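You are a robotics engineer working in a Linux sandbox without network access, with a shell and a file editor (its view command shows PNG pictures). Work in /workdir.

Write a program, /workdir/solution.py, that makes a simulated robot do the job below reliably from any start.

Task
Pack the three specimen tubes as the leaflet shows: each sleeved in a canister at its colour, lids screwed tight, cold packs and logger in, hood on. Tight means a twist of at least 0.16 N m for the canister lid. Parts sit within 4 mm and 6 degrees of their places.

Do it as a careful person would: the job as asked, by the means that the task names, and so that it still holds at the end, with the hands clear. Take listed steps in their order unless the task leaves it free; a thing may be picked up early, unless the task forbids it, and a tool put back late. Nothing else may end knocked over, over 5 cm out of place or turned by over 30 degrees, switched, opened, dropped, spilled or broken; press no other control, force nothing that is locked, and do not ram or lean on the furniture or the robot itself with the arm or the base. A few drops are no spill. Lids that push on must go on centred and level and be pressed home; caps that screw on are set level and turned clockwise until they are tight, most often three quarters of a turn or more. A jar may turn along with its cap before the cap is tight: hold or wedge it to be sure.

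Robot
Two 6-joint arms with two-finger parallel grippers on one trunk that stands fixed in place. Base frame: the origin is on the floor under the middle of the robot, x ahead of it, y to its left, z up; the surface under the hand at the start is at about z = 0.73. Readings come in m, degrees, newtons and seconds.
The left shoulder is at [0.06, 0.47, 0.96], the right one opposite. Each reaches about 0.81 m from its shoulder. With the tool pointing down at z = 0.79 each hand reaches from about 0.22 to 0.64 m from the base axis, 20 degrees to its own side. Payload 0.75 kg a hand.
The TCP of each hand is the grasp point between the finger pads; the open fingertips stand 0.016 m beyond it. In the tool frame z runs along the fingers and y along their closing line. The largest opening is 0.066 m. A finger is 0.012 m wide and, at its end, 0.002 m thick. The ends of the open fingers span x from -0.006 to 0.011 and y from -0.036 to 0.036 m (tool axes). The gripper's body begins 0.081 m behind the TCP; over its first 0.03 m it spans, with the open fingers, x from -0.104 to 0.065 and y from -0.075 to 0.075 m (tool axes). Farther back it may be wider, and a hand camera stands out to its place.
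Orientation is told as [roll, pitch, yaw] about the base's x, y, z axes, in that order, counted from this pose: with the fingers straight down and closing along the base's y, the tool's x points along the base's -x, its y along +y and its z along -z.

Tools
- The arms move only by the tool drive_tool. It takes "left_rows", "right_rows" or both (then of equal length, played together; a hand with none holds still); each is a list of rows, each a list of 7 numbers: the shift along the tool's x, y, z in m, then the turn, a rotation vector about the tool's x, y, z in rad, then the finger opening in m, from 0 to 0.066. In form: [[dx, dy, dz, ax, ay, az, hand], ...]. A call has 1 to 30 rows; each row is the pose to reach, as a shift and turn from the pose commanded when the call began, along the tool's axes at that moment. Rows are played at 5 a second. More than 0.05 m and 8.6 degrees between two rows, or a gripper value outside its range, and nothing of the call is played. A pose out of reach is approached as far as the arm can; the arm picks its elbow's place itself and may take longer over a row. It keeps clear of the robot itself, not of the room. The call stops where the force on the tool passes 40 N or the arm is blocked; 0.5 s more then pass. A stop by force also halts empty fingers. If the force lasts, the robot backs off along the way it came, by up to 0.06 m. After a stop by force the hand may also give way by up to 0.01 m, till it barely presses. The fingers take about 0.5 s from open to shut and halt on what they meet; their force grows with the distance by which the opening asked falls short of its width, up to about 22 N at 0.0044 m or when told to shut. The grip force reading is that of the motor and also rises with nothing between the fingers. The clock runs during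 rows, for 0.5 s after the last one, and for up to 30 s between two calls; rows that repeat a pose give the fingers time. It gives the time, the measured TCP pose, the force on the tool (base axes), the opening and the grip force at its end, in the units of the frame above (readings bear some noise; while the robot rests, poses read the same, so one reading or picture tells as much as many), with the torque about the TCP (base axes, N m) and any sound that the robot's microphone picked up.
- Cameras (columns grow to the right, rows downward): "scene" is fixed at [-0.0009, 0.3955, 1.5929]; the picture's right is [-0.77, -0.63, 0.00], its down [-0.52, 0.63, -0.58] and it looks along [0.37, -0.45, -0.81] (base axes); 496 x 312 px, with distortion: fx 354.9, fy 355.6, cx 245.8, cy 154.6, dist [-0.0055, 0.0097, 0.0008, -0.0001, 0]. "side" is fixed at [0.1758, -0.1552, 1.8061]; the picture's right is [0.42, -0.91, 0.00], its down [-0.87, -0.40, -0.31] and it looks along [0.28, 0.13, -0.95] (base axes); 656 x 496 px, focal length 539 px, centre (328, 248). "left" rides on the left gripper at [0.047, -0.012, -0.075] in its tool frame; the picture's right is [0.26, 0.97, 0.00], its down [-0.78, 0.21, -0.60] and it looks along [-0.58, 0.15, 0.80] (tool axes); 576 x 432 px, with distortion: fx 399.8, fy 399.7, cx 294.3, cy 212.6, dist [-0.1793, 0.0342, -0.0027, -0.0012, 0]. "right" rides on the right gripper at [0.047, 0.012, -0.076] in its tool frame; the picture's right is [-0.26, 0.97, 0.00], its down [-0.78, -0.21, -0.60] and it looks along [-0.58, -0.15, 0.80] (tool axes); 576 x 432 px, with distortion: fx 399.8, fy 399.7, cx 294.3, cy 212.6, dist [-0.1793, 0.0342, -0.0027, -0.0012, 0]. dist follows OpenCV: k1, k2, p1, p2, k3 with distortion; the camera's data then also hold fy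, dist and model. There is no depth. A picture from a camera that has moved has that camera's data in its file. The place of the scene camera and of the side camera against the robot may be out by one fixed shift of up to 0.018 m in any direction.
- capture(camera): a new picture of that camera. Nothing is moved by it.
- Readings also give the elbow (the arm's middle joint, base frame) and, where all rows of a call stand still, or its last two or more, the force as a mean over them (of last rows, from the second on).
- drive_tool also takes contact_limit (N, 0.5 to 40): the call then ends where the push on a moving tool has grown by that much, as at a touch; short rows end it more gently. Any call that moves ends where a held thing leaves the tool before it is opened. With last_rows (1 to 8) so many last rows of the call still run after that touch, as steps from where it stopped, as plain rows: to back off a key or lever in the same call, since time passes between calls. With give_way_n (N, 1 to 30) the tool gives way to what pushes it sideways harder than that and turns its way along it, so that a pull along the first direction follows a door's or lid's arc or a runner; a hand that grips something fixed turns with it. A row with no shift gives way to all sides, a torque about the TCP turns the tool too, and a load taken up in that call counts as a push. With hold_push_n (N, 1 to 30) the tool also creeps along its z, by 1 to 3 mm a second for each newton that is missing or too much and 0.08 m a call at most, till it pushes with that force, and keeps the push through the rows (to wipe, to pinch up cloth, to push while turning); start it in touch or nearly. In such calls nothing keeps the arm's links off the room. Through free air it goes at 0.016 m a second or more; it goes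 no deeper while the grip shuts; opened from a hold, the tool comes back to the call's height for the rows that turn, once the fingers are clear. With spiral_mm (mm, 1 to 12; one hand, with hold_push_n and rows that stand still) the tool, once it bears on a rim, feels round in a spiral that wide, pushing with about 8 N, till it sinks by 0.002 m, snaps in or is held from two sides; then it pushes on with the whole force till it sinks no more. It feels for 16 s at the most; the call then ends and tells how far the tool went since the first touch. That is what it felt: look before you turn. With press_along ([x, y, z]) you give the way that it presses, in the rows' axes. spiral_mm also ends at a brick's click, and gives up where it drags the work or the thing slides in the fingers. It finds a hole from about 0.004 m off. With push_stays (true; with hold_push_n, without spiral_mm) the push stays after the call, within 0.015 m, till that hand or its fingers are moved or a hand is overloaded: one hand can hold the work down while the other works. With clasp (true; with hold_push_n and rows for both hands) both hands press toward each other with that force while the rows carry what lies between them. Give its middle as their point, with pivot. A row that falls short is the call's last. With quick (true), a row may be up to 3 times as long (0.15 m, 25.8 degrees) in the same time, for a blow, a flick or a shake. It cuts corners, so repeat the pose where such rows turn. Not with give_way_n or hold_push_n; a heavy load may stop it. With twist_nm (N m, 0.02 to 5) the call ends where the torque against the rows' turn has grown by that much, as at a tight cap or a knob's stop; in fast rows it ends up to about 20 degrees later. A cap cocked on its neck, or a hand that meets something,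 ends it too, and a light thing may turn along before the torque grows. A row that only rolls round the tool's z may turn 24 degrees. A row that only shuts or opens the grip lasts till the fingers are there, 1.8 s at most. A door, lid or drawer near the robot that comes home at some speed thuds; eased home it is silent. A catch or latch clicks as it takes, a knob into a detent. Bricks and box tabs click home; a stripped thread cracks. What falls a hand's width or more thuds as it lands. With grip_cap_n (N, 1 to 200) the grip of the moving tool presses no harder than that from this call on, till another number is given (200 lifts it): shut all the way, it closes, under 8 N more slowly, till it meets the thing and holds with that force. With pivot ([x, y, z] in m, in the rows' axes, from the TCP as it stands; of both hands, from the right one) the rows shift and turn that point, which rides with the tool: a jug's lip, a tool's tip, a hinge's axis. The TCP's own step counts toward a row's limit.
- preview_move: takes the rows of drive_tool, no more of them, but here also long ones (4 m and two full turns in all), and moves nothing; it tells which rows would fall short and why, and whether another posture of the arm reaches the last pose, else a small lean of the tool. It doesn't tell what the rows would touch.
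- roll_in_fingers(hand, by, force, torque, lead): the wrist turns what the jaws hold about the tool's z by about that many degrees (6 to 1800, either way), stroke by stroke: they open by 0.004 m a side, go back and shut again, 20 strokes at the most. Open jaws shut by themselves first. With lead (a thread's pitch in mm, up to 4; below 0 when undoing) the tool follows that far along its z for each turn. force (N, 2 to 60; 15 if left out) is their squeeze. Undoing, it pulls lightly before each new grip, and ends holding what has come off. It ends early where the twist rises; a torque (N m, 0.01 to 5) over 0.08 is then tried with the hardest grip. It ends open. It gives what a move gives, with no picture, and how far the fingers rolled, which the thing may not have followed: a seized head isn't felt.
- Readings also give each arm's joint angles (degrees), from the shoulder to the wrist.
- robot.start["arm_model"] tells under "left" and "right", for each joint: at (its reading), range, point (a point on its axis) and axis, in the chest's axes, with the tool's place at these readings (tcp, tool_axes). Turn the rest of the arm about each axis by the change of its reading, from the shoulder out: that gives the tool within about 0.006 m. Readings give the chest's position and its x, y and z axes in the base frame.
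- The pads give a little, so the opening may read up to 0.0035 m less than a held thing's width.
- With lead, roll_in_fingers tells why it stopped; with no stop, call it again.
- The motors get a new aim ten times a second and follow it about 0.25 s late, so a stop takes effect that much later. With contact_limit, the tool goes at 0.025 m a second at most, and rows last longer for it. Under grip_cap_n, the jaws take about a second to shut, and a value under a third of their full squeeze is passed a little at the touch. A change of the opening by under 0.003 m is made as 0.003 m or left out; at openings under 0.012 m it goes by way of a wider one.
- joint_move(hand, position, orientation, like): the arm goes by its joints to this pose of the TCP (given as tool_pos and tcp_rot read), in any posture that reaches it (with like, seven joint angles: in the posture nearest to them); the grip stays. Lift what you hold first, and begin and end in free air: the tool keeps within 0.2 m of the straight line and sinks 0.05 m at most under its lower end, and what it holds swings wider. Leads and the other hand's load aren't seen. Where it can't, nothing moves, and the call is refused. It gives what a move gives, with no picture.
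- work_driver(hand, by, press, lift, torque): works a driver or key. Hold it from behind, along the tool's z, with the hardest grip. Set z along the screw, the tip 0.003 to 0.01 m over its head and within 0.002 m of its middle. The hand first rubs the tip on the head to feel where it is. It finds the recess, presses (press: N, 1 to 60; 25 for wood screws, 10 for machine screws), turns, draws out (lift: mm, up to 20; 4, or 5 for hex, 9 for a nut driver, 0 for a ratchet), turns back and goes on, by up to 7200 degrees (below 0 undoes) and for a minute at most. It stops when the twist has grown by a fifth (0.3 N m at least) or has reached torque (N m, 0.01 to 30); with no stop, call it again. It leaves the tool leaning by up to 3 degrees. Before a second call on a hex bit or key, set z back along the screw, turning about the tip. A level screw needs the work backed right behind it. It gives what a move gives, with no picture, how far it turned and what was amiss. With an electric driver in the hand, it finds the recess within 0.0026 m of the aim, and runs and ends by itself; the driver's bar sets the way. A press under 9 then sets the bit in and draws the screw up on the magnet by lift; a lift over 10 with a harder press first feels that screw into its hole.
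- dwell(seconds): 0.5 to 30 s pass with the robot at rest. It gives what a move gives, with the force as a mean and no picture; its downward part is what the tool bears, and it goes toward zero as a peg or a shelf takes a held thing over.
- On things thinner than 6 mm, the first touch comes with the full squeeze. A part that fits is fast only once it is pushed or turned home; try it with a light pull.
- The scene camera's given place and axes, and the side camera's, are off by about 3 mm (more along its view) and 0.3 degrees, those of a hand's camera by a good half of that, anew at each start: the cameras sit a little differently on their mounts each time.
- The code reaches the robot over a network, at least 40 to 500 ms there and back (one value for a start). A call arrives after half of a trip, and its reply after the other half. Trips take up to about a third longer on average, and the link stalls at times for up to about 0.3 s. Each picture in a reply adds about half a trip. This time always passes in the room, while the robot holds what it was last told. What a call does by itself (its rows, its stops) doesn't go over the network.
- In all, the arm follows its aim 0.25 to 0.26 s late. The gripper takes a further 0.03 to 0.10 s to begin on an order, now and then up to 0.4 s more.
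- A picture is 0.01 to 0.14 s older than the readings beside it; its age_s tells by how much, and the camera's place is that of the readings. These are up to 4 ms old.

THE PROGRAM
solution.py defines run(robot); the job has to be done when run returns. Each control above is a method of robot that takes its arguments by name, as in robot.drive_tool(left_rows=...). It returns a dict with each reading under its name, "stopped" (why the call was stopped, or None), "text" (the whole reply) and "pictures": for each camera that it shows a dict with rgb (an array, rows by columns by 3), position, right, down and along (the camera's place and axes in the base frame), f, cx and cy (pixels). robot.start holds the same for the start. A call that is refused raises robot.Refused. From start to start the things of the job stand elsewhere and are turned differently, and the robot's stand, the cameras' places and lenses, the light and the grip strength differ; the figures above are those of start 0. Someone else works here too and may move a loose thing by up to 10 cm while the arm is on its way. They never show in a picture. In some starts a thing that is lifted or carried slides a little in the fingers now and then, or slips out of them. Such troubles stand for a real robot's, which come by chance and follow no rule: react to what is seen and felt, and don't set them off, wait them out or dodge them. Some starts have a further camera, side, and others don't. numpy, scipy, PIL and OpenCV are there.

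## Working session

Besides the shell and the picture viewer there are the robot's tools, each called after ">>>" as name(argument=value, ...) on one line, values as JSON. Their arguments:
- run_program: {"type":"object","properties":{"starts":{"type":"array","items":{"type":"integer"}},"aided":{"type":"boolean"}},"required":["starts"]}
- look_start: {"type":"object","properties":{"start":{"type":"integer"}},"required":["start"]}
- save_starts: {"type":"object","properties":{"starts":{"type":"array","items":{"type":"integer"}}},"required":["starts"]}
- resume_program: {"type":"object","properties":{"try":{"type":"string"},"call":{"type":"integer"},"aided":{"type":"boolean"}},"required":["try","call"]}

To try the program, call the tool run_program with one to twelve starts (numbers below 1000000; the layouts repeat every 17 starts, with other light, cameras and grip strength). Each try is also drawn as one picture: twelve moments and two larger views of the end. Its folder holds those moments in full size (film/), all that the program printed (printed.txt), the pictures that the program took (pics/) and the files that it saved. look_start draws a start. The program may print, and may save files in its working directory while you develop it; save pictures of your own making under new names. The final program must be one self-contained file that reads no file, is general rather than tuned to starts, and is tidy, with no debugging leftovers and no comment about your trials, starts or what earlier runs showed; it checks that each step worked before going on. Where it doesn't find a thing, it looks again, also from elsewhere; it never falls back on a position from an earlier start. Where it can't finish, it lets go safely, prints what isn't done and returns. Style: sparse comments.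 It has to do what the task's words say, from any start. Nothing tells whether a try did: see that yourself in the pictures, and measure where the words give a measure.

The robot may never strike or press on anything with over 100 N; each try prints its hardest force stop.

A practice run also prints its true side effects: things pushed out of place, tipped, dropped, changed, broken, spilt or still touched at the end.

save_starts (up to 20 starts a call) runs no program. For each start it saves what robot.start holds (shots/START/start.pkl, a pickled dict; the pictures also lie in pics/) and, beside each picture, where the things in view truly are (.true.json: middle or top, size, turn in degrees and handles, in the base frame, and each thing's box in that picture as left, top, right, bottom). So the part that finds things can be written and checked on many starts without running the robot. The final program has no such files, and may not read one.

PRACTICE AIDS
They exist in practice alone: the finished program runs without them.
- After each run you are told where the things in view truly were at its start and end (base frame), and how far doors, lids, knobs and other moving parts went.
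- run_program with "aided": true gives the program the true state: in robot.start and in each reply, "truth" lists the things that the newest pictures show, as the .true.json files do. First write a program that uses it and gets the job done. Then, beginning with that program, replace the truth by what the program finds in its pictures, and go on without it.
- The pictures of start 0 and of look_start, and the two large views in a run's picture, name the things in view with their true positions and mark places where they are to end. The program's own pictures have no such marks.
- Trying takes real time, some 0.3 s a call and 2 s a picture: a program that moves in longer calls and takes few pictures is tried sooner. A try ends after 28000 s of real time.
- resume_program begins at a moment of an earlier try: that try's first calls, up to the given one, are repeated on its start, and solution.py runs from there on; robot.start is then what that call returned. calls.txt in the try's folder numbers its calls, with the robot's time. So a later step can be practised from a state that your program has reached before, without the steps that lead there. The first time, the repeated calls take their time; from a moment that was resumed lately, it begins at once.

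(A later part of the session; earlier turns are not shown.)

```bash
cd /workdir && cat src/e_see.py
```

```text
# ---------------------------------------------------------------- seeing

TABLE_HEIGHT = 0.73
ZONE = np.array([[-0.275, -0.56], [0.15, 0.52]])
LEVELS = vec(0, MAT_TOP, RACK_FLOOR, TRAY_FLOOR, TRAY_TOP) * MM
LOOSE = covariance((3, 3, 3), (6, 6, 6))
HOLLOW = 0.4
SLID = covariance((2.5, 2.5, 0.2), (0.3, 0.3, 5))


def overhead(pic, xs, ys, z):
    """Pixels and tones of a level plane."""
    uv = pic.project(grid(xs, ys, [z])).reshape(len(xs), len(ys), 2)
    return uv, tone(pic.sample(uv)).astype(np.float32)


def find_bench(pic):
    """The world's pose in the base frame, from the green mat and the tray's holes, and how well they match."""
    cell = 0.004
    xs, ys = np.arange(-0.1, 1.05, cell), np.arange(-0.9, 0.9, cell)
    uv, shade = overhead(pic, xs, ys, TABLE_HEIGHT + MAT_TOP * MM)
    green = np.clip((shade[..., 2] / 2 - 0.75 * shade[..., 1] - 0.05) / 0.06, 0, 1) * pic.within(uv)
    light = np.maximum(overhead(pic, xs, ys, TABLE_HEIGHT + TRAY_TOP * MM)[1][..., 0], 4.4)
    cells = grid(np.arange(-75, 76), np.arange(-125, 126), [0]) * cell
    best = (-1, None)
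    for yaw in np.arange(-20, 20.1, 1) * DEG:
        local = cells @ rz(yaw)
        beyond = MAT.shape.solids[0].distance(local + MAT_TOP * MM * EZ)
        tray = (np.abs(local[:, :2]) < (0.074, 0.111)).all(1)
        mat = np.where(tray, -1.0, np.where(beyond < 1e-6, 1.0, -2.0 * (beyond < 0.05)))
        face = np.min([hole.distance(local[tray] + 0.05 * EZ) for hole in tray_shape(COLOURS).holes], 0) > 0.001
        holes = np.zeros(len(cells))
        holes[tray] = face - face.mean()
        mat, holes = (t.reshape(151, 251).astype(np.float32) for t in (mat, holes))
        score = (cv2.matchTemplate(green.astype(np.float32), mat, cv2.TM_CCORR) / np.sum(mat > 0)
                 + cv2.matchTemplate(light, holes, cv2.TM_CCORR) / np.sum(holes ** 2) / 2)
        i, j = np.unravel_index(score.argmax(), score.shape)
        if score[i, j] > best[0]:
            best = (score[i, j], pose((xs[i + 75], ys[j + 125], TABLE_HEIGHT), rz(yaw)))
    return best[1], best[0]


def likeness(seen, expected):
    chroma = 0.16 + 0.3 * norm(expected[..., 1:])
    d = seen - expected
    light = d[..., 0] / np.where(d[..., 0] < 0, 0.8, 0.6)
    return np.exp(-0.5 * (light ** 2 + (norm(d[..., 1:]) / chroma) ** 2))


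def resting(kind, up):
    T = levelled(pose(), up if up[2] > -1 else unit(up + 1e-9 * EY))
    return shifted(T, kind.height(T) * EZ)


def ground(xy):
    """Height of what a part would lie on."""
    x, y = xy[..., 0] / MM, xy[..., 1] / MM
    mat = (x > MAT_X[0]) & (x < MAT_X[1]) & (y > MAT_Y[0]) & (y < MAT_Y[1])
    return np.where((np.abs(x) < 76) & (np.abs(y) < 113), TRAY_TOP, mat * MAT_TOP) * MM


class Sight:
    """What is known of the bench, and the ways to learn more from pictures."""

    def __init__(self):
        self.tray = Body(tray_shape(COLOURS), slop=0.25 * MM)
        self.fixtures = [self.tray, MAT, TABLE] + RACKS
        self.parts = []
        self.stencils = {}

    def bodies(self, pic, *extra):
        return list(dict.fromkeys(self.fixtures + self.parts + pic.screens + list(extra)))

    def look(self, arm):
        """A picture from the hand's camera, placed by the fixtures that it shows."""
        pic = Picture(arm.robot.capture(camera=arm.name)['pictures'][arm.name])
        arm.sharpen(pic.read @ inv(arm.read_mount), 0.01)
        self.place_camera(pic, arm)
        return pic

    def place_camera(self, pic, arm):
        pic.q = arm.q
        expected, H = arm.camera(arm.q)
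        doubt = H @ arm.doubt @ H.T + VIEW_NOISE
        prior = np.linalg.inv(doubt)
        others = arm.other.bodies(grow=4.0)
        own = gripper_shape(round(arm.width, 3), 2.5)

        def put(T):
            pic.T, pic.screens = T, others + [Body(own, T @ inv(arm.mount))]

        put(expected)
        spread = pic.f[0] * (np.trace(doubt[3:, 3:]) + np.trace(doubt[:3, :3]) / 0.09) ** 0.5
        wide = spread > 10
        fits = []
        for T in self.sweep(pic, min(2 * spread, 72)) if wide else [expected]:
            put(T)
            stages = [covariance(5, 0.7), covariance(2.5, 0.3), covariance(1, 0.1)] if wide else [doubt]
            for stage in stages:
                outline = Outline(pic, self.bodies(pic), self.fixtures, 7.0)
                if len(outline) < 25:
                    break
                d, A, support = align([(outline, -outline.rates(pic, pic.T[:3, 3]), pic)], prior,
                                      gap(pic.T, expected), stage)
                put(nudged(pic.T, d))
            else:
                fits.append((support.mean(), support.sum(), pic.T, A))
        pic.support, count, T, A = max(fits, key=lambda fit: fit[0], default=(0, 0, expected, None))
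        pic.sure = pic.support > 0.4 and count > (60 if wide else 15)
        put(T if pic.sure else expected)
        if pic.sure:
            arm.learn(arm.q, T, A, prior @ gap(T, expected))

    def sweep(self, pic, reach):
        """The likeliest camera poses, by sliding and rolling the fixtures' outline over the picture."""
        outline = Outline(pic, self.bodies(pic), self.fixtures, 10.0)
        if len(outline) < 25:
            return []
        shade = tone(cv2.GaussianBlur(pic.rgb.astype(np.float32), (0, 0), 2)).astype(np.float32)
        slopes = [cv2.Sobel(shade, -1, 1, 0), cv2.Sobel(shade, -1, 0, 1)]
        shifts = grid(*[np.arange(-reach, reach + 1, 3)] * 2)
        found = []
        for roll in np.arange(-4, 4.1) * min(reach / 30, 2) * DEG:
            T = pic.T @ pose(R=rz(roll))
            uv = pic.project(outline.pts, T)[:, None] + shifts
            rise = sum(np.einsum('nkc,nc->nk', pic.sample(uv, slope), unit(outline.step) * outline.normal[:, k:k + 1])
                       for k, slope in enumerate(slopes))
            score = (np.tanh(1.5 * rise) * pic.within(uv)).sum(0)
            du, dv = shifts[score.argmax()] / pic.f
            found.append((score.max(), T @ pose(R=ry(-du) @ rx(dv))))
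        return [T for _, T in sorted(found, key=lambda f: -f[0])[:3]]

    def fit(self, part, pics, doubt, rounds=2):
        """Moves a part to where its edges show; returns how well they do on all sides of it."""
        start, prior = part.T, np.linalg.inv(doubt)
        for k in range(rounds):
            outlines = [(Outline(pic, self.bodies(pic, part), [part], 4.0, part in self.parts), pic) for pic in pics]
            terms = [(o, o.rates(pic, part.at), pic) for o, pic in outlines if len(o) > 5]
            part.seen = sum(len(term[0]) for term in terms)
            if part.seen < 12:
                return 0.0
            d, A, support = align(terms, prior, gap(part.T, start), doubt * 0.3 ** k)
            part.T, part.doubt = nudged(part.T, d), np.linalg.inv(A + prior)
        support = support * np.concatenate([np.ones(len(o)) if pic.mask is None else
                                            pic.sample(o.uv[None], pic.mask)[0] / 100 for o, _, pic in terms])
        outward = unit(np.vstack([J[:, :3] * np.sign(np.sum(J[:, :3] * (o.pts - part.at), 1))[:, None]
                                  for o, J, _ in terms])) @ part.T[:3, :3]
        sides = np.maximum(np.c_[outward, -outward], 0) ** 4
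        shares = (support @ sides + support.mean()) / (sides.sum(0) + 1)
        return float(np.exp(np.log(shares + 1e-3).mean()))

    def colour_match(self, part, pics):
        """How well the pixels that a part should cover have its colours."""
        found = []
        for pic in pics:
            uv = pic.project(apply(part.T, part.shape.corners))
            uv = uv if uv.min() > -900 else np.array([(0, 0), (pic.w, pic.h)])
            lo, hi = np.maximum(uv.min(0), 2), np.minimum(uv.max(0), (pic.w - 3, pic.h - 3))
            if (hi - lo).min() > 4:
                uv = grid(*(np.linspace(a, b, 22) for a, b in zip(lo, hi)))
                bodies = self.bodies(pic, part)
                _, colour, who = trace(bodies, pic.T[:3, 3], pic.rays(uv))
                on = who == bodies.index(part)
                found.append(likeness(tone(pic.sample(uv[None])[0]), tone(colour))[on])
        return np.concatenate(found).mean() if sum(map(len, found)) else 0.0

    def rest(self, part, pics):
        """Sets a part level on the surface under it where the pictures agree with that."""
        up = max(np.vstack([EYE, -EYE]), key=lambda axis: part.T[2, :3] @ axis)
        if part.kind.round and abs(up[2]) < 1:
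            up = unit(part.T[2, :3] * (1, 1, 0))
        T = levelled(part.T, up)
        foot = T[2, 3] - part.kind.height(T)
        under = ground(apply(T, part.kind.skin * 0.8))
        sunk = [z for z in LEVELS[2:4] if any(norm(T[:2, 3] - vec(*p) * MM) < 0.004
                                              for p in (POCKETS + SLOTS + [LOGGER_SLOT] if z > 0.02 else
                                                        TUBE_HOLES + RACK_SLOTS + [STAND]))]
        floor = sunk[0] if sunk and foot < sunk[0] + 0.01 else under.max()
        tilt = between(part.T[2, :3], up)
        if abs(foot - floor) < 4 * MM and tilt < (5 if sunk or np.ptp(under) == 0 else 2.5) * DEG:
            part.T = shifted(T, (floor - foot) * EZ)
            return self.fit(part, pics, SLID)
        propped = np.ptp(under) > 0 or clearance(apply(part.T, part.kind.skin), 0.0, RACKS + [self.tray]
                                                 + [p for p in self.parts if p is not part]) < 4 * MM
        return self.fit(part, pics, LOOSE * 0.3) * (0.9 if propped else 0.6)

    def judge(self, kind, T, pics):
        """A part fitted from a rough pose, and its merit."""
        part = Part(kind, T)
        if self.fit(part, pics, LOOSE, 2) < 0.25:
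            return 0.0, part
        edges = self.rest(part, pics)
        return edges * self.colour_match(part, pics) ** 0.5 * min(1.0, part.seen / 40), part

    def merit(self, part, pics, doubt):
        return self.fit(part, pics, doubt, 3) * self.colour_match(part, pics) ** 0.15 * min(1.0, part.seen / 40)

    def best_fit(self, part, pics, starts, doubt, favour=0.04):
        """Fits a known part from each of some poses, until one does well; the first pose is favoured."""
        found = []
        for k, T in enumerate(starts):
            part.T = T
            merit = self.merit(part, pics, doubt)
            found.append((merit + favour * (k == 0), merit, part.T, part.seen))
            if found[-1][0] > 0.76:
                break
        _, merit, part.T, part.seen = max(found, key=lambda f: f[0])
        return merit

    def follow(self, body, pics, doubt):
        """Updates the pose of something that can only have shifted a little."""
        T = body.T
        if self.fit(body, pics, doubt) < 0.4:
            body.T = T

    def gone(self, pic):
        """The loose parts whose places a picture shows without them."""
        found = []
        for part in self.parts:
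            if not part.holder and not part.placed and pic.within(pic.project(part.at), 20):
                T = part.T
                merit = self.merit(part, [pic], SLID)
                if part.seen > 50 and merit < 0.2:
                    found.append(part)
                    note('gone', part.kind.name, show(T), round(merit, 2), part.seen)  #dev
                part.T = T
        return found

    def hollowness(self, part, pics, end):
        """How much darker the middle of an end face is than its rim, in each picture that shows the face."""
        inner, outer = part.shape.holes[0].half[0], part.shape.hi[0]
        ways = rz(np.arange(16) * 22.5 * DEG)[:, :, 0]
        pts = apply(part.T, np.vstack([0.5 * inner * ways, (inner + outer) / 2 * ways]) + end * part.kind.half * EZ)
        found = []
        for pic in pics:
            rays, uv = pts - pic.T[:3, 3], pic.project(pts)
            clear = trace(self.bodies(pic, part), pic.T[:3, 3], unit(rays))[0] > norm(rays) - 0.004
            seen = (pic.within(uv) & clear).reshape(2, -1)
            if -end * unit(rays[0]) @ part.T[:3, 2] > 0.3 and seen.sum(1).min() > 7:
                light = tone(pic.sample(uv[None])[0])[:, 0].reshape(2, -1)
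                found.append(np.median(light[1, seen[1]]) - np.median(light[0, seen[0]]))
        return found

    def orient(self, part, pics):
        """Turns a sleeve or lid end for end if its opening shows at the other end; returns whether an end shows."""
        mouth = np.sign(part.shape.holes[0].middle[2])
        ends = [self.hollowness(part, pics, end) for end in (mouth, -mouth)]
        note('orient', part.kind.name, show(part.T), [np.round(e, 2) for e in ends])  #dev
        right, wrong = (np.median(found) - HOLLOW if found else 0.0 for found in ends)
        if wrong > right:
            part.T = part.T @ pose(R=rx(math.pi))
        return abs(wrong - right) > 0.15

    def read_labels(self, pics):
        """The colours of the labels beside the three pockets."""
        def match(labels):
            spots = [grid(LABEL_X + vec(-3, 0, 3), y + vec(-10, 0, 10), [TRAY_TOP]) * MM for _, y in POCKETS]
            return sum(np.sum(pic.within(uv) * likeness(tone(pic.sample(uv)), tone(vec(*COLOURS[name]))))
                       for name, spot in zip(labels, spots) for pic in pics for uv in [pic.project(spot[None])])
        labels = max(itertools.permutations(COLOURS), key=match)
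        self.tray.shape = tray_shape(labels)
        return labels

    def judge_tilted(self, kind, T, pics):
        """As judge, but a part at the mat's edge may also lean outward."""
        found = [self.judge(kind, T, pics)]
        top = T[:3, 3] + kind.height(T) * EZ
        for outward in (EX, -EX, EY, -EY):
            if kind is not HOOD and ground(top - 0.05 * outward) > ground(top + 0.01 * outward) == 0:
                leant = turned(shifted(T, (0.004 - ground(top)) * EZ), top, rot(np.cross(EZ, outward) * 13 * DEG))
                found += [self.judge(kind, leant @ pose(R=rz(yaw * DEG)), pics)
                          for yaw in ((0, 30, 60) if kind is CANISTER and T[2, 2] > 0.5 else (0,))]
        return max(found, key=lambda j: j[0])

    def stencil(self, kind, up):
        """Pairs of points across the edges of a resting part as seen from above, their tones and their height."""
        key = (kind.name, tuple(up))
        if key not in self.stencils:
            above = Picture(dict(rgb=np.zeros((400, 400, 3)), f=1200, cx=200, cy=200, position=EZ,
                                 right=EX, down=-EY, along=-EZ))
            part = Part(kind, resting(kind, up))
            outline = Outline(above, [part, Body(MAT.shape, pose(-MAT_TOP * MM * EZ), 0.0)], [part], 3.0)
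            outline.keep(norm(outline.pts[:, :2]) < 0.06)
            outline.keep(np.linspace(0, len(outline) - 1, 24).astype(int))
            across = outline.normal[:, None] * (1, -1) * vec(-2.5, 2.5)[:, None] * MM
            self.stencils[key] = (outline.pts[:, None, :2] + across, outline.sides, outline.inner,
                                  np.median(outline.pts[:, 2]))
        return self.stencils[key]

    def unexplained(self, pic):
        """A mask of the picture that is low on known edges and parts, and nil where something is in the way."""
        bodies = self.bodies(pic)
        uv = grid(np.arange(3, pic.h, 6), np.arange(3, pic.w, 6))[:, ::-1]
        who = trace(bodies, pic.T[:3, 3], pic.rays(uv))[2]
        worth = np.array([0 if b.slop is None else 50 if b in self.parts else 100 for b in bodies] + [100], np.uint8)
        mask = cv2.resize(worth[who].reshape(pic.h // 6, -1), (pic.w, pic.h), interpolation=cv2.INTER_NEAREST)
        for u, v in Outline(pic, bodies, self.fixtures, 4.0).uv:
            cv2.circle(mask, (round(u), round(v)), 3, 50, -1)
        return mask

    def seeds(self, kind, up, pic, box, floor):
        """Scores and rough poses at which a picture may show a part that rests this way up."""
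        pts, tones, inner, height = self.stencil(kind, up)
        cell, rim = 0.002, 33
        xs, ys = (np.arange(a - rim * cell, b + rim * cell, cell) for a, b in box.T)
        uv, shade = overhead(pic, xs, ys, floor + height)
        worth, shade = (pic.sample(uv, pic.mask) * pic.within(uv)).ravel() / 100, shade.reshape(-1, 3)
        distinct, which = np.unique(tones.reshape(-1, 3).round(1) * inner.reshape(-1, 1), axis=0, return_inverse=True)
        like = np.array([likeness(shade, t) ** 0.5 if t.any() else np.ones(len(shade)) for t in distinct], np.float32)
        which = which.reshape(-1, 2)
        cells = grid(np.arange(rim, len(xs) - rim), np.arange(rim, len(ys) - rim)) @ (len(ys), 1)
        cells = cells[pic.within(uv).ravel()[cells]]

        def scores(at, steps, picked):
            total = 0.0
            for (i, j), (a, b) in zip(steps[picked], which[picked]):
                edge = np.minimum(norm(shade[at + i] - shade[at + j]) / 0.35, 1)
                total = total + like[a, at + i] * like[b, at + j] * edge * np.minimum(worth[at + i], worth[at + j])
            return total / len(steps[picked])

        found = []
        for yaw in np.arange(0, 1 if kind.round and up[2] else 90 if kind is CANISTER and up[2] else 180, 7.5) * DEG:
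            steps = np.round(pts @ rz(yaw)[:2, :2].T / cell).astype(int) @ (len(ys), 1)
            colour = sum(like[a, cells + i] * like[b, cells + j] * worth[cells + i]
                         for (i, j), (a, b) in zip(steps[::4], which[::4]))
            best = cells[colour > 1.5]
            best = best[np.argsort(-scores(best, steps, slice(1, None, 4)))[:400]]
            score = scores(best, steps, slice(None))
            for k in np.argsort(-score)[:40]:
                xy = vec(xs[best[k] // len(ys)], ys[best[k] % len(ys)])
                if score[k] > 0.25 and abs(ground(xy) - floor) < 0.01:
                    found.append((score[k], xy, yaw, up))
        return found

    def overlaps(self, part, nest=()):
        core = apply(part.T, np.vstack([part.kind.skin * 0.6, np.zeros(3)]))
        return clearance(core, 0.0, [p for p in self.parts if p is not part and p not in nest]) < 0

    def adopt(self, judged, count, nest=()):
        found = []
        for merit, part in sorted(judged, key=lambda j: -j[0]):
            if merit > 0.38 and len(found) < count and not self.overlaps(part, nest):
                self.parts.append(part)
                found.append(part)
                part.merit = merit
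                part.vague = merit < 0.45 or (part.kind in (SLEEVE, LID) and part.T[2, 2] < 0.9)
        return found

    def hunt(self, kind, count, pics, ups, box=ZONE):
        """Adds up to count parts of a kind that show in the pictures, resting one of these ways up."""
        on_tray = np.clip(box, (-0.08, -0.12), (0.08, 0.12))
        seeds = []
        for pic in pics:
            pic.mask = self.unexplained(pic)
            for up, (area, floor) in itertools.product(ups, ((box, 4 * MM), (on_tray, TRAY_TOP * MM))):
                seeds += self.seeds(kind, up, pic, area, floor)
        tried, judged = [], []
        for score, xy, yaw, up in sorted(seeds, key=lambda seed: -seed[0]):
            if len(tried) >= 3 * count + 2 * len(ups):
                break
            T = pose(np.r_[xy, ground(xy)], rz(yaw)) @ resting(kind, up)
            if any(u is up and norm(xy - at) < 0.02 for at, u in tried) or self.overlaps(Part(kind, T)):
                continue
            tried.append((xy, up))
            merit, part = self.judge_tilted(kind, T, pics)
            if merit > 0.15 and kind is not HOOD and (not up[2] or len(kind.turns) == 1):
                turns = [self.judge(kind, nudged(part.T, angle * DEG * np.eye(6)[5]), pics)
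                         for angle in ((90, 180, 270) if kind is LID else (180,))]
                note('  flip', round(merit, 2), [round(m, 2) for m, _ in turns])  #dev
                merit, part = max((merit, part), *turns, key=lambda j: j[0])
            judged.append((merit, part))
            note('seed', kind.name, up, round(score, 2), round(merit, 2), show(part.T))  #dev
        for pic in pics:
            pic.mask = None
        return self.adopt(judged, count)

    def hunt_at_home(self, kind, count, pics):
        places = [pose((x * MM, y * MM, RACK_FLOOR * MM + kind.half), ACROSS) for x, y in HOMES.get(kind, [])]
        judged = [self.judge(kind, T, pics) for T in places]
        note('homes', kind.name, [(round(m, 2), round(self.colour_match(p, pics), 2)) for m, p in judged])  #dev
        return self.adopt([(merit, part) for (merit, part), T in zip(judged, places)
                           if norm(part.at - T[:3, 3]) < 4 * MM and self.cap_colour(part, pics)], count)

    def hunt_below(self, lost, pics):
        """Adds a lost part again if it has dropped straight down, or into the place that it was meant for."""
        kind, found = lost.kind, []
        floor = lost.kind.height(lost.T) + MAT_TOP * MM
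        starts = [pose(np.r_[lost.at[:2], z], lost.T[:3, :3]) for z in np.arange(floor, lost.at[2] + 0.006, 0.008)[:12]]
        nest = [p for p in self.parts if p.placed and p.kind is not kind]
        for T in starts + ([lost.goal.seated(lost)] if lost.goal else []):
            part = Part(kind, T)
            merit = self.merit(part, pics, LOOSE) * self.colour_match(part, pics) ** 0.35
            holders = self.fixtures + [p for p in self.parts if not p.holder]
            if clearance(apply(part.T, kind.skin), 0.0, holders) < 3 * MM:
                found.append((merit, part))
        note('below', kind.name, [round(m, 2) for m, _ in found])  #dev
        return self.adopt(found, 1, nest)

    def reconsider(self, part, pics):
        """Adds a part again as it best fits new pictures, whichever way up that is; None if they do not show it."""
        kind = part.kind
        rivals = self.hunt(kind, 1, pics, kind.ups, part.at[:2] + [[-0.03], [0.03]])
        self.parts = [p for p in self.parts if p not in rivals]
        merit = self.merit(part, pics, LOOSE) * self.colour_match(part, pics) ** 0.35
        note('  reconsider', round(merit, 2), [(show(p.T), round(p.merit, 2)) for p in rivals])  #dev
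        nest = [p for p in self.parts if p.placed and p.kind is not kind]
        return next(iter(self.adopt([(merit + 0.05, part)] + [(p.merit, p) for p in rivals], 1, nest)), None)

    def cap_colour(self, part, pics):
        """Whether a tube's cap has the colour of its kind; true of other parts."""
        return part.kind not in TUBES.values() or part.kind is max(
            TUBES.values(), key=lambda kind: self.colour_match(Part(kind, part.T), pics))
```

```bash
cd /workdir && cat src/f_plan.py
```

```text
# ---------------------------------------------------------------- planning

HOVER = 0.014
PLAY = vec(7, 3.5) * MM
STROKE_STEP, STROKE_LIFT = 6 * DEG, 0.035


def over(x):
    return np.maximum(x, 0) ** 2


def strain(q):
    """How awkward joint angles are; inf for none."""
    a = q / DEG
    cost = (0.5 * over((-48 - a[..., 2]) / 8) + over((28 - a[..., 4]) / 15) + over((a[..., 4] - 100) / 12)
            + 0.6 * (a[..., 3] / 100) ** 2 + (a[..., 5] / 130) ** 4
            + 7 * over(1 - np.minimum(q - Q_LOW, Q_HIGH - q) / Q_RESERVE).sum(-1))
    return np.where(np.isnan(cost), np.inf, cost)


class Goal:
    """Where a part is to sit: on the mat, or sunk by depth into the tray or another part.

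    It is guided over the last stretch, snug, and may be let go up to drop above its seat.
    """

    def __init__(self, T, depth=0.0, drop=0.0, inside=None, lean=False, snug=None):
        self.T, self.depth, self.drop, self.inside, self.lean = T, depth, drop, inside, lean
        self.snug = depth if snug is None else snug
        self.anchor = inside and inside.T

    def mouth(self, kind):
        return apply(self.T, (self.snug - kind.half) * EZ)

    def drift(self, kind):
        """How far the mouth of the hole has moved since the goal was set."""
        if not self.inside:
            return np.zeros(3)
        return (apply(self.inside.T @ inv(self.anchor), self.mouth(kind)) - self.mouth(kind)) * (1, 1, 0)

    def seated(self, part):
        """The seated pose that is nearest to the part's own."""
        poses = self.T @ part.kind.turns
        return shifted(poses[np.argmax(poses[:, :3, 0] @ part.T[:3, 0])], self.drift(part.kind))

    def offset(self, part):
        """How far a part is beside and above its seat, and its angle to it."""
        d = gap(part.T, self.seated(part))
        angle = between(part.T[:3, 2], EZ) if part.kind.round else norm(d[3:])
        return norm(d[:2]), d[2], angle

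    def holds(self, part):
        beside, above, angle = self.offset(part)
        return beside < 4 * MM and abs(above) < 3 * MM and angle < 5.5 * DEG

    def way_out(self, T):
        return T[..., :3, 2] if self.lean else EZ

    def variants(self, kind):
        """Poses at which the part may be let go, how far above its seat they are and what that costs."""
        found = [(self.T, 0.0, 0.0)]
        for angle in (-3, -5, -7, -9, -11, -13, 3, 5, 7, 9, 11, 13) * self.lean:
            rise = self.depth - min(0.02, 0.005 + 0.0013 / math.tan(abs(angle) * DEG))
            mouth = apply(self.T, (self.depth - kind.half - 0.008) * EZ)
            T = turned(shifted(self.T, rise * EZ), mouth, rot(self.T[:3, 0] * angle * DEG))
            found.append((T, rise, 2 + abs(angle) / 2))
        poses, rises, costs = (np.repeat(column, len(kind.turns), 0) for column in map(np.array, zip(*found)))
        return poses @ np.tile(kind.turns, (len(found), 1, 1)), rises, costs


class Way:
    """One way for an arm to hold a part at a pose."""

    def __init__(self, arm, grip, width, T, opening, goal=None, rise=0.0):
        self.arm, self.grip, self.width, self.T, self.opening = arm, grip, width, T, opening
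        self.goal, self.rise = goal, rise


class Ways:
    """For each grip the cheapest way to take a part at a goal or to leave it there.

    floor is a lower bound on each grip's cost, exact once check has tested that grip for collisions.
    slack is how much closer than usual the fingers may come to other things.
    """

    def __init__(self, arm, kind, goal, obstacles, slack, grips=None, extra=0.0):
        self.arm, self.goal, self.obstacles, self.slack = arm, goal, obstacles, slack
        self.grips, self.widths, costs = grips or (kind.grips, kind.widths, kind.costs / 2)
        self.poses, self.rises, pose_costs = goal.variants(kind)
        tilt = between(np.einsum('vij,gj->gvi', self.poses[:, :3, :3], self.grips[:, :3, 2]), -EZ)
        self.costs = np.full(tilt.shape, np.inf)
        g, v = np.nonzero(tilt < 78 * DEG)
        tools = self.poses[v] @ self.grips[g]
        cost = strain(arm.solve(tools))
        fine = cost < np.inf
        g, v, tools, cost = g[fine], v[fine], tools[fine], cost[fine]
        lifted = shifted(tools, (goal.depth + HOVER - self.rises[v])[:, None] * goal.way_out(self.poses[v]))
        cost = np.maximum(cost, np.maximum(strain(arm.solve(lifted)), strain(arm.solve(backed(tools, 0.04)))))
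        self.costs[g, v] = cost + 0.6 * (tilt[g, v] / (45 * DEG)) ** 2 + costs[g] + pose_costs[v] + extra
        self.floor = self.costs.min(1)
        self.best = {}

    def check(self, g):
        self.floor[g], self.best[g] = np.inf, None
        openings = np.minimum(self.widths[g] + 2 * PLAY, FULL_OPEN)
        drops = np.arange(0, self.goal.drop + 1e-6, 0.004)
        order = np.argsort(self.costs[g])
        for batch in np.array_split(order, len(order) // 4 + 1):
            batch = batch[self.costs[g, batch] < self.floor[g]]
            if not len(batch):
                break
            poses = self.poses[batch, None]
            poses = shifted(poses, drops[:, None] * self.goal.way_out(poses))
            q = self.arm.solve(poses @ self.grips[g])
            shut = clearance(apply(poses @ self.grips[g], finger_points(self.widths[g])), 0.0, self.obstacles, 0.01)
            for k, opening in enumerate(openings):
                room = np.minimum(shut, clearance(*self.arm.spheres(q, opening), self.obstacles, 0.01))
                room = np.nan_to_num(room + self.slack) / MM
                cost = self.costs[g, batch, None] + drops / 0.012 + over((6 - room) / 4) + 0.5 * k
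                cost[(room < 1.2) | np.isnan(q[..., 0]) | (self.rises[batch, None] * drops > 0)] = np.inf
                i, j = np.unravel_index(cost.argmin(), cost.shape)
                if cost[i, j] < self.floor[g]:
                    self.floor[g] = cost[i, j]
                    self.best[g] = Way(self.arm, self.grips[g], self.widths[g], poses[i, j], opening, self.goal,
                                       self.rises[batch[i]] + drops[j])
                if self.floor[g] < self.costs[g, batch[0]] + 0.5:
                    break


class InHand:
    """Stands in for the Ways to take a part that an arm already holds."""

    def __init__(self, arm):
        self.arm, self.floor, self.grips = arm, np.zeros(1), inv(arm.hold)[None]
        self.best = {0: Way(arm, inv(arm.hold), arm.width, None, min(arm.width + 0.014, FULL_OPEN))}


def cheapest(tables, bound=np.inf, barred=()):
    """The cost and the ways of the grip that suits all tables best, if that costs less than bound."""
    while True:
        total = sum(table.floor for table in tables)
        total[list(barred)] = np.inf
        g = int(total.argmin())
        if total[g] >= bound:
            return np.inf, None, None
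        unchecked = [table for table in tables if g not in table.best]
        if not unchecked:
            return total[g], [table.best[g] for table in tables], g
        unchecked[0].check(g)


def alike(grips, grip):
    return (norm(grips[:, :3, 3] - grip[:3, 3]) < 0.007) & (norm(grips[:, :3, 1:3] - grip[:3, 1:3]).max(1) < 0.15)


def ranked(table, count, bound):
    """The cheapest ways that differ clearly from each other, with their costs."""
    found, barred = [], []
    while len(found) < count:
        cost, ways, _ = cheapest([table], bound, barred)
        if ways is None:
            break
        found.append((cost, ways[0]))
        barred += list(np.flatnonzero(alike(table.grips, ways[0].grip)))
    return found


class Plan:
    """How to take a part, and then either where to leave it or how to pass it to the other hand."""

    def __init__(self, cost=np.inf, take=None, leave=None, meet=None):
        self.cost, self.take, self.leave, self.meet = cost, take, leave, meet


class Planner:
    def __init__(self, sight, arms):
        self.sight, self.arms = sight, arms
        self.unseen = [Body(slab(ZONE[:, 0] / MM, ZONE[:, 1] / MM, 0, 135, SLATE))]
        self.slack = 0.0

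    def obstacles(self, *without):
        room = self.sight.fixtures + [LEAFLET] + [Body(PEDESTAL, arm.base) for arm in self.arms]
        return [b for b in room + self.sight.parts + self.unseen if b not in without]

    def where_it_is(self, part):
        """The goal that describes a resting part: depth is how far it has to rise to be free."""
        rises = np.arange(0.01, 0.1, 0.004)
        holders = self.sight.fixtures + [p for p in self.sight.parts if p.placed and p is not part]
        room = clearance(apply(shifted(part.T, rises[:, None] * EZ), part.kind.skin), 0.0, holders)
        return Goal(part.T, rises[np.argmax(room > 0.006)] - 0.004)

    def spots(self, part):
        """Free places on the mat to stand a part on, the handiest for both arms first."""
        xy = grid(np.arange(-0.16, 0.11, 0.015), np.arange(-0.2, 0.33, 0.015))
        room = clearance(np.c_[xy, np.full(len(xy), 0.021)][:, None], 0.0, self.obstacles(part, MAT, TABLE), 0.08)
        reach = np.max([norm(xy - arm.base[:2, 3]) for arm in self.arms], 0)
        cost = np.where(room > norm(part.shape.hi[:2]) + 0.008, reach - 1.5 * room, np.inf)
        for _ in range(4):
            k = cost.argmin()
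            if cost[k] < np.inf:
                for yaw in [0] if part.kind.round else np.arange(0, 360 / len(part.kind.turns), 30) * DEG:
                    yield Goal(pose(np.r_[xy[k], MAT_TOP * MM + part.kind.half], rz(yaw)))
            cost[norm(xy - xy[k]) < 0.06] = np.inf

    def plan(self, part, goal, barred=()):
        """The cheapest start toward a goal: straight, by way of the mat, or from hand to hand."""
        kind = part.kind
        table = functools.partial(Ways, kind=kind, obstacles=self.obstacles(part), slack=min(self.slack, 0.004))
        arms = [part.holder] if part.holder else self.arms
        held = part.holder and (inv(part.holder.hold)[None], [part.holder.width], np.zeros(1))
        start = None if held else self.where_it_is(part)
        takes = {arm: InHand(arm) if held else table(arm, goal=start) for arm in arms}
        for way in barred:
            if way.arm in takes and not held:
                near = alike(kind.grips, way.grip)
                takes[way.arm].costs[near] += 1
                takes[way.arm].floor[near] += 1
        finals = {arm: table(arm, goal=goal) for arm in self.arms}
        best = Plan()
        for arm in arms:
            final = table(arm, goal=goal, grips=held) if held else finals[arm]
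            cost, ways, _ = cheapest([takes[arm], final], min(best.cost, 24))
            best = Plan(cost, *ways) if ways else best
        onward = {arm: [finals[arm]] for arm in self.arms}
        if best.cost > kind.detour + 1 and kind is not HOOD:
            for spot in self.spots(part) if kind.stands else ():
                rest = min(cheapest([table(arm, goal=spot), finals[arm]], 12)[0] for arm in self.arms)
                if rest + kind.detour > best.cost:
                    continue
                for arm in arms:
                    leave = table(arm, goal=spot, grips=held, extra=rest + kind.detour)
                    cost, ways, _ = cheapest([takes[arm], leave], min(best.cost, 20))
                    best = Plan(cost, *ways) if ways else best
                if len(onward[arms[0].other]) < 2 and rest < np.inf:
                    for arm in self.arms:
                        onward[arm].append(table(arm, goal=spot, extra=rest + kind.detour))
                if best.cost < rest + kind.detour + 1.2 < kind.detour + 4:
                    break
            for arm in arms:
                best = self.passing(kind, takes[arm], onward[arm.other], best)
        return best

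    def passing(self, kind, takes, onward, best):
        """A plan that passes the part to the other hand, if there is one better than best."""
        toll = 3.0 if not kind.stands else 5.0
        gives = ranked(takes, 40, min(best.cost - toll, 8))
        if not gives:
            return best
        bound = min(best.cost - toll - gives[0][0], 22)
        gets = [found for table in onward for found in ranked(table, 40, bound)]
        giver = takes.arm
        pairs = sorted(((a + b + toll, give, get) for a, give in gives for b, get in gets), key=lambda p: p[0])
        tries = 0
        for cost, give, get in pairs:
            if cost > best.cost - 0.3 or tries > 12:
                break
            grips = kind.turns @ get.grip
            grips = grips[between(grips[:, :3, 2], give.grip[:3, 2]) > 60 * DEG]
            if not len(grips) or norm(grips[:, :3, 3] - give.grip[:3, 3]).max() < 0.014:
                continue
            pts = apply(grips, np.vstack([finger_points(get.width), finger_points(get.width + 0.014), PALM]))
            room = clearance(pts, 0.0, [Body(gripper_shape(round(w, 3)), give.grip)
                                        for w in (give.width, give.opening)], 0.012) / MM
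            if room.max() < 4.5:
                continue
            tries += 1
            awkward, T, k = self.meeting(giver, give.grip, grips[room >= 4.5], over((11 - room[room >= 4.5]) / 5))
            if cost + awkward < best.cost:
                meet = Way(giver.other, grips[room >= 4.5][k], get.width, T, get.width + 0.014)
                best = Plan(cost + awkward, give, meet=meet)
        return best

    def meeting(self, giver, grip, others, costs):
        """The handiest pose in the air for a part in one grip to be taken by one of the others."""
        middle = (giver.base[:3, 3] + giver.other.base[:3, 3]) / 2
        places = vec(middle[0], middle[1], 0) + grid((0.26, 0.33), (-0.06, 0, 0.06), (0.24,))
        R = leaning(*(grid(np.arange(-20, 141, 20) * -giver.side, np.arange(0, 111, 18), np.arange(-90, 91, 22.5))
                      * DEG).T)
        tools = pose(places[:, None], R).reshape(-1, 4, 4)
        first = giver.solve(tools)
        handy = np.maximum(strain(first), strain(giver.solve(backed(tools, 0.06)))) < 2
        tools, first = tools[handy], first[handy]
        parts = tools @ inv(grip)
        taking = parts[:, None] @ others
        second = giver.other.solve(taking)
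        cost = (strain(first)[:, None] + np.maximum(strain(second), strain(giver.other.solve(backed(taking, 0.07))))
                + costs + 0.15 * between(parts[:, :3, 2], EZ)[:, None] ** 2)
        for i, k in zip(*np.unravel_index(np.argsort(cost, None)[:30], cost.shape)):
            if cost[i, k] == np.inf:
                break
            room = [clearance(*arm.spheres(q, 0.04), self.obstacles(giver.part))
                    for arm, q in ((giver, first[i]), (giver.other, second[i, k]))]
            apart = clearance(giver.other.links(second[i, k]), LINK_RADII, giver.bodies(first[i], 0.04))
            if min(room) > 0.03 and apart > 0.02:
                return cost[i, k] / 2, parts[i], k
        return np.inf, None, None

    def raised(self, arm, q, rise):
        """A tool pose higher than at q, drawn in as far as the arm needs; None if there is none."""
        T = shifted(arm.tool(q), rise * EZ)
        inward = unit((arm.base[:3, 3] - T[:3, 3]) * (1, 1, 0))
        found = shifted(T, np.arange(0, 1.5 * rise, 0.01)[:, None] * inward)
        found = found[strain(arm.solve(found)) < max(strain(q), 3) + 1]
        return found[0] if len(found) else None

    def route(self, arm, goal, margin=0.02):
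        """Rows of joint angles on a free way to goal: straight up, across and straight down.

        None if there is no such way, or if the other arm is within a margin of the goal.
        """
        obstacles = self.obstacles(arm.part) + arm.other.bodies()
        load = (arm.hold, arm.part.kind) if arm.part else ()
        opening = arm.width if arm.part else max(arm.width, arm.opening)

        def room(q):
            return clearance(*arm.spheres(q, opening, *load), obstacles, 0.025)

        def exits(q, sideways):
            """Straight ways out from q, each with its cost and the room at its end."""
            here, start = room(q), arm.tool(q)
            ends = [(rise, self.raised(arm, q, rise)) for rise in (0.025, 0.05, 0.08, 0.12, 0.17, 0.23)]
            if sideways:
                ways = [-start[:3, 2], unit(EZ - start[:3, 2]), *unit(rz(np.arange(6) * 60 * DEG)[:, :, 0] + 0.3 * EZ)]
                ends += [(2 * length, shifted(start, length * way)) for way in ways for length in (0.05, 0.11)]
            found = [(0.0, q[None], here)]
            for cost, T in ends:
                rows = np.full((1, 6), np.nan) if T is None else arm.line(start, T, 0.02)
                rooms = room(rows) if not np.isnan(rows).any() else [-1]
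                if min(rooms) > min(here - 0.002, 0.006):
                    found.append((cost, np.vstack([q, rows]), rooms[-1]))
            return found

        def free(a, b, near_a, near_b):
            q = np.linspace(a, b, 3 + int(np.abs(b - a) @ vec(50, 50, 35, 15, 18, 8)))
            at = arm.tool(q)[:, :3, 3]
            need = np.minimum(near_a - 0.002 + 0.2 * norm(at - at[0]), near_b - 0.002 + 0.2 * norm(at - at[-1]))
            return np.all(room(q) >= np.minimum(need, 0.02))

        if clearance(*arm.spheres(goal, opening, *load), arm.other.bodies(), margin) < margin:
            return None
        for sideways in (False, True):
            ups, downs = exits(arm.q, sideways), exits(goal, sideways)
            pairs = sorted(itertools.product(ups, downs), key=lambda p: sum(c - 6 * min(r, 0.015) for c, _, r in p))
            for (_, up, a), (_, down, b) in pairs[:80]:
                if free(up[-1], down[-1], a, b):
                    return np.vstack([up[1:], arm.swing(up[-1], down[-1]), down[-2::-1]])
            vias = np.array([arm.home, self.tucked(arm, goal), self.tucked(arm, arm.q)])
            if sideways:
                scatter = np.random.default_rng(0).normal(0, 20 * DEG, (12, 1, 6))
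                vias = np.clip((vias + scatter).reshape(-1, 6), Q_LOW + 0.1, Q_HIGH - 0.1)
            for via in vias[room(vias) > 0.02]:
                up = next((rows for _, rows, r in ups if free(rows[-1], via, r, 0.025)), None)
                down = up is not None and next((rows for _, rows, r in downs if free(via, rows[-1], 0.025, r)), False)
                if down is not False:
                    return np.vstack([up[1:], arm.swing(up[-1], via), arm.swing(via, down[-1]), down[-2::-1]])
        return None

    def tucked(self, arm, q):
        return np.r_[q[0], arm.home[1:3], q[3] / 2, (q[4] + arm.home[4]) / 2, q[5]]

    def way_back(self, arm, T, opening, part, shy=False):
        """A tool pose clear of a part, from which open fingers slide straight onto it to T."""
        found, up = [], unit(EZ - T[2, 1] * T[:3, 1])
        for share, length in itertools.product((0, 0.35, 0.7, 1), (0.065, 0.05, 0.035)):
            back = unit(share * up - (1 - share) * T[:3, 2]) * length
            q = arm.solve(shifted(T, np.linspace(0.2, 1, 5)[:, None] * back))
            if not np.isnan(q).any():
                spheres = arm.spheres(q, opening)
                room = min(clearance(*spheres, self.obstacles(part), 0.01).min(),
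                           clearance(*spheres, arm.other.bodies() * shy, 0.02).min() - 0.01)
                free = clearance(spheres[0][-1], spheres[1], [part], 0.015)
                found.append((share - 25 * length - 400 * room - 100 * free + 0.3 * strain(q[-1]), back))
        if not found:
            raise Setback(f'no room for the {arm.name} hand at the {part.kind.name}')
        return shifted(T, min(found, key=lambda f: f[0])[1])

    def stroke(self, lid):
        """An arm and its tool poses for the longest handy clockwise turn of a lid."""
        yaws = -np.arange(0, 2 * math.pi - 1e-6, STROKE_STEP)
        high = (np.abs(apply(LID.grips, vec(2, 0, 4) * MM)[:, 2] - 0.01) < 1e-6) & (LID.costs < 0.1)
        grips = LID.grips[high & (LID.grips[:, 2, 2] < -0.4)]
        tools = pose(lid.at, rz(yaws)) @ grips[:, None]
        runs = []
        for arm in self.arms:
            q = arm.solve(tools)
            cost = np.maximum(strain(q), strain(arm.solve(shifted(tools, STROKE_LIFT * EZ))))
            fine = cost < 4
            fine[fine] = clearance(*arm.spheres(q[fine], 0.062), self.obstacles(lid), 0.01) > 3 * MM
            for g, start in zip(*np.nonzero(fine)):
                span = (start + np.arange(26)) % len(yaws)
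                smooth = np.r_[True, np.abs(np.diff(q[g, span], axis=0)).max(1) < 20 * DEG]
                span = span[:np.argmin(np.r_[fine[g, span] & smooth, False])]
                price = 3 * between(grips[g, :3, 2], -EZ) + 0.5 * cost[g, span].mean() - len(span) / 4
                runs.append((price, arm, tools[g, span]))
        runs = [run for run in runs if len(run[2]) > 4]
        if not runs:
            raise Setback('no room to turn the lid')
        return min(runs, key=lambda run: run[0])[1:]

    def lay_down(self, arm):
        """A tool pose at which what the arm holds rests on a free place, turned about the vertical at most."""
        part = arm.part
        xy = grid(np.arange(-0.18, 0.11, 0.02), np.arange(-0.4, 0.41, 0.02))
        places = np.c_[xy, np.full(len(xy), MAT_TOP * MM + part.kind.height(part.T))]
        poses = pose(places[:, None], rz(np.arange(0, 360, 30) * DEG) @ part.T[:3, :3]).reshape(-1, 4, 4)
        tools = poses @ inv(arm.hold)
        q = arm.solve(tools)
        cost = np.maximum(strain(q), strain(arm.solve(shifted(tools, 0.03 * EZ))))
        fine = np.flatnonzero(cost < 4)
        room = np.minimum(clearance(apply(poses[fine], part.kind.skin), 0.0, self.obstacles(part, MAT, TABLE)),
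                          3 * clearance(*arm.spheres(q[fine], min(arm.width + 0.014, FULL_OPEN)), self.obstacles(part)))
        if not np.any(room > 0.004):
            raise Setback(f'no room to set the {part.kind.name} down')
        return tools[fine[np.argmax(room - 0.003 * cost[fine])]]

    def poke(self, part, points, sides=(0,)):
        """An arm, its opening and tool poses that lead a fingertip through points; only the last touches the part.

        sides are the fingers that may do it: 0 for both of them shut, 1 or -1 for one of the open ones.
        """
        R = leaning(*(grid(np.arange(-180, 180, 30), np.arange(0, 61, 10), np.arange(-180, 180, 15)) * DEG).T)
        found = []
        for arm, side in itertools.product(self.arms, sides):
            tools = pose(np.array(points) - (R @ (FINGERTIP + side * FULL_OPEN / 2 * EY))[:, None], R[:, None])
            q = arm.solve(tools)
            cost = strain(q).max(1) + 2 * between(R[:, :, 2], -EZ) ** 2
            best = np.argsort(cost)[:min(np.isfinite(cost).sum(), 700)]
            pts, radii = arm.spheres(q[best], abs(side) * FULL_OPEN)
            room = np.minimum(clearance(pts, radii, self.obstacles(part), 0.008).min(1),
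                              clearance(pts[:, :-1], radii, [part], 0.008).min(1))
            found += [(cost[k] + over((0.008 - r) / 0.003), arm, abs(side) * FULL_OPEN, tools[k])
                      for k, r in zip(best, room) if r > 0.002]
        if not found:
            raise Setback(f'no room to push the {part.kind.name}')
        return min(found, key=lambda f: f[0])[1:]

    def slide_for(self, part):
        """The shift that a flat cold pack needs to lie level and back from the table's edge, or None."""
        if part.kind is not PACK or abs(part.T[2, 1]) < 0.9 or part.at[2] > 0.0155:
            return None
        along, across = unit(part.T[:3, [0, 2]].T * (1, 1, 0))
        snug = MAT_X[0] * MM - PACK.half
        if abs(across[0]) > 0.7 and part.at[0] < snug - 0.003:
            return across / across[0] * (snug + 0.002 - part.at[0])
        level = between(np.abs(part.T[:3, 1]), EZ) < 2 * DEG and part.at[2] < 0.011
        if level and (part.at[0] < snug + 0.004 or clearance(apply(part.T, PACK.skin), 0.0, [MAT]) > 0.004):
            return None
        flat = pose(np.r_[part.at[:2], 0.01], np.c_[along, np.cross(across, along), across])
        for length, way in itertools.product(np.arange(0.008, 0.05, 0.004), (across, -across, along, -along)):
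            there = shifted(flat, length * way)
            if there[0, 3] > snug and clearance(apply(there, PACK.skin), 0.0, self.obstacles(part, TABLE)) > 0.008:
                return length * way
        return None

    def vantages(self, arm, target, taste, others=(), distances=(0.2, 0.25, 0.3, 0.36, 0.42)):
        """A few joint angles from which the hand's camera sees target; taste prices direction and distance."""
        outward = target - arm.base[:3, 3]
        turns = grid(np.arange(-75, 76, 15), np.arange(-40, 71, 10), np.arange(-75, 76, 25)) * DEG
        R = leaning(math.atan2(outward[1], outward[0]) + turns[:, 0], turns[:, 1], turns[:, 2])
        views = R @ arm.mount[:3, :3] @ unit(vec(0, -0.1, 1))
        far = np.array(distances)[:, None]
        eyes = target - far[..., None] * views
        q = arm.solve(pose(eyes - R @ arm.mount[:3, 3], R))
        cost = 0.5 * strain(q) + np.nan_to_num(taste(views, far, q) + 0.25 * norm(q - arm.q))
        camera = arm.tool() @ arm.mount
        to = target - camera[:3, 3]
        aimed = between(unit(to), camera[:3, :3] @ unit(vec(0, -0.15, 1))) < 17 * DEG
        cost = np.r_[cost.ravel(), taste(unit(to), norm(to), arm.q) - 0.5 if aimed else np.inf]
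        q, eyes = np.vstack([q.reshape(-1, 6), arm.q]), np.vstack([eyes.reshape(-1, 3), camera[:3, 3]])
        order = np.argsort(cost)[:min(np.isfinite(cost).sum(), 1500)]
        marks, given = target + grid(*[(-0.012, 0.012)] * 3), []
        for batch in np.array_split(order, len(order) // 20 + 1):
            room = clearance(*arm.spheres(q[batch], FULL_OPEN), self.obstacles() + list(others), 0.04)
            for k in batch[room > 0.032]:
                met = trace(list(others) + [LEAFLET] + [p for p in self.sight.parts if p.kind is HOOD and not p.holder
                                                        and norm(p.at[:2] - target[:2]) > 0.14],
                            eyes[k], unit(marks - eyes[k]))[0]
                if np.mean(met < norm(marks - eyes[k]) - 0.015) < 0.3 and all(norm(eyes[k] - e) > 0.05 for e in given):
                    yield arm.q if k == len(q) - 1 else q[k]
                    given.append(eyes[k])
                    if len(given) > 4:
                        return
```

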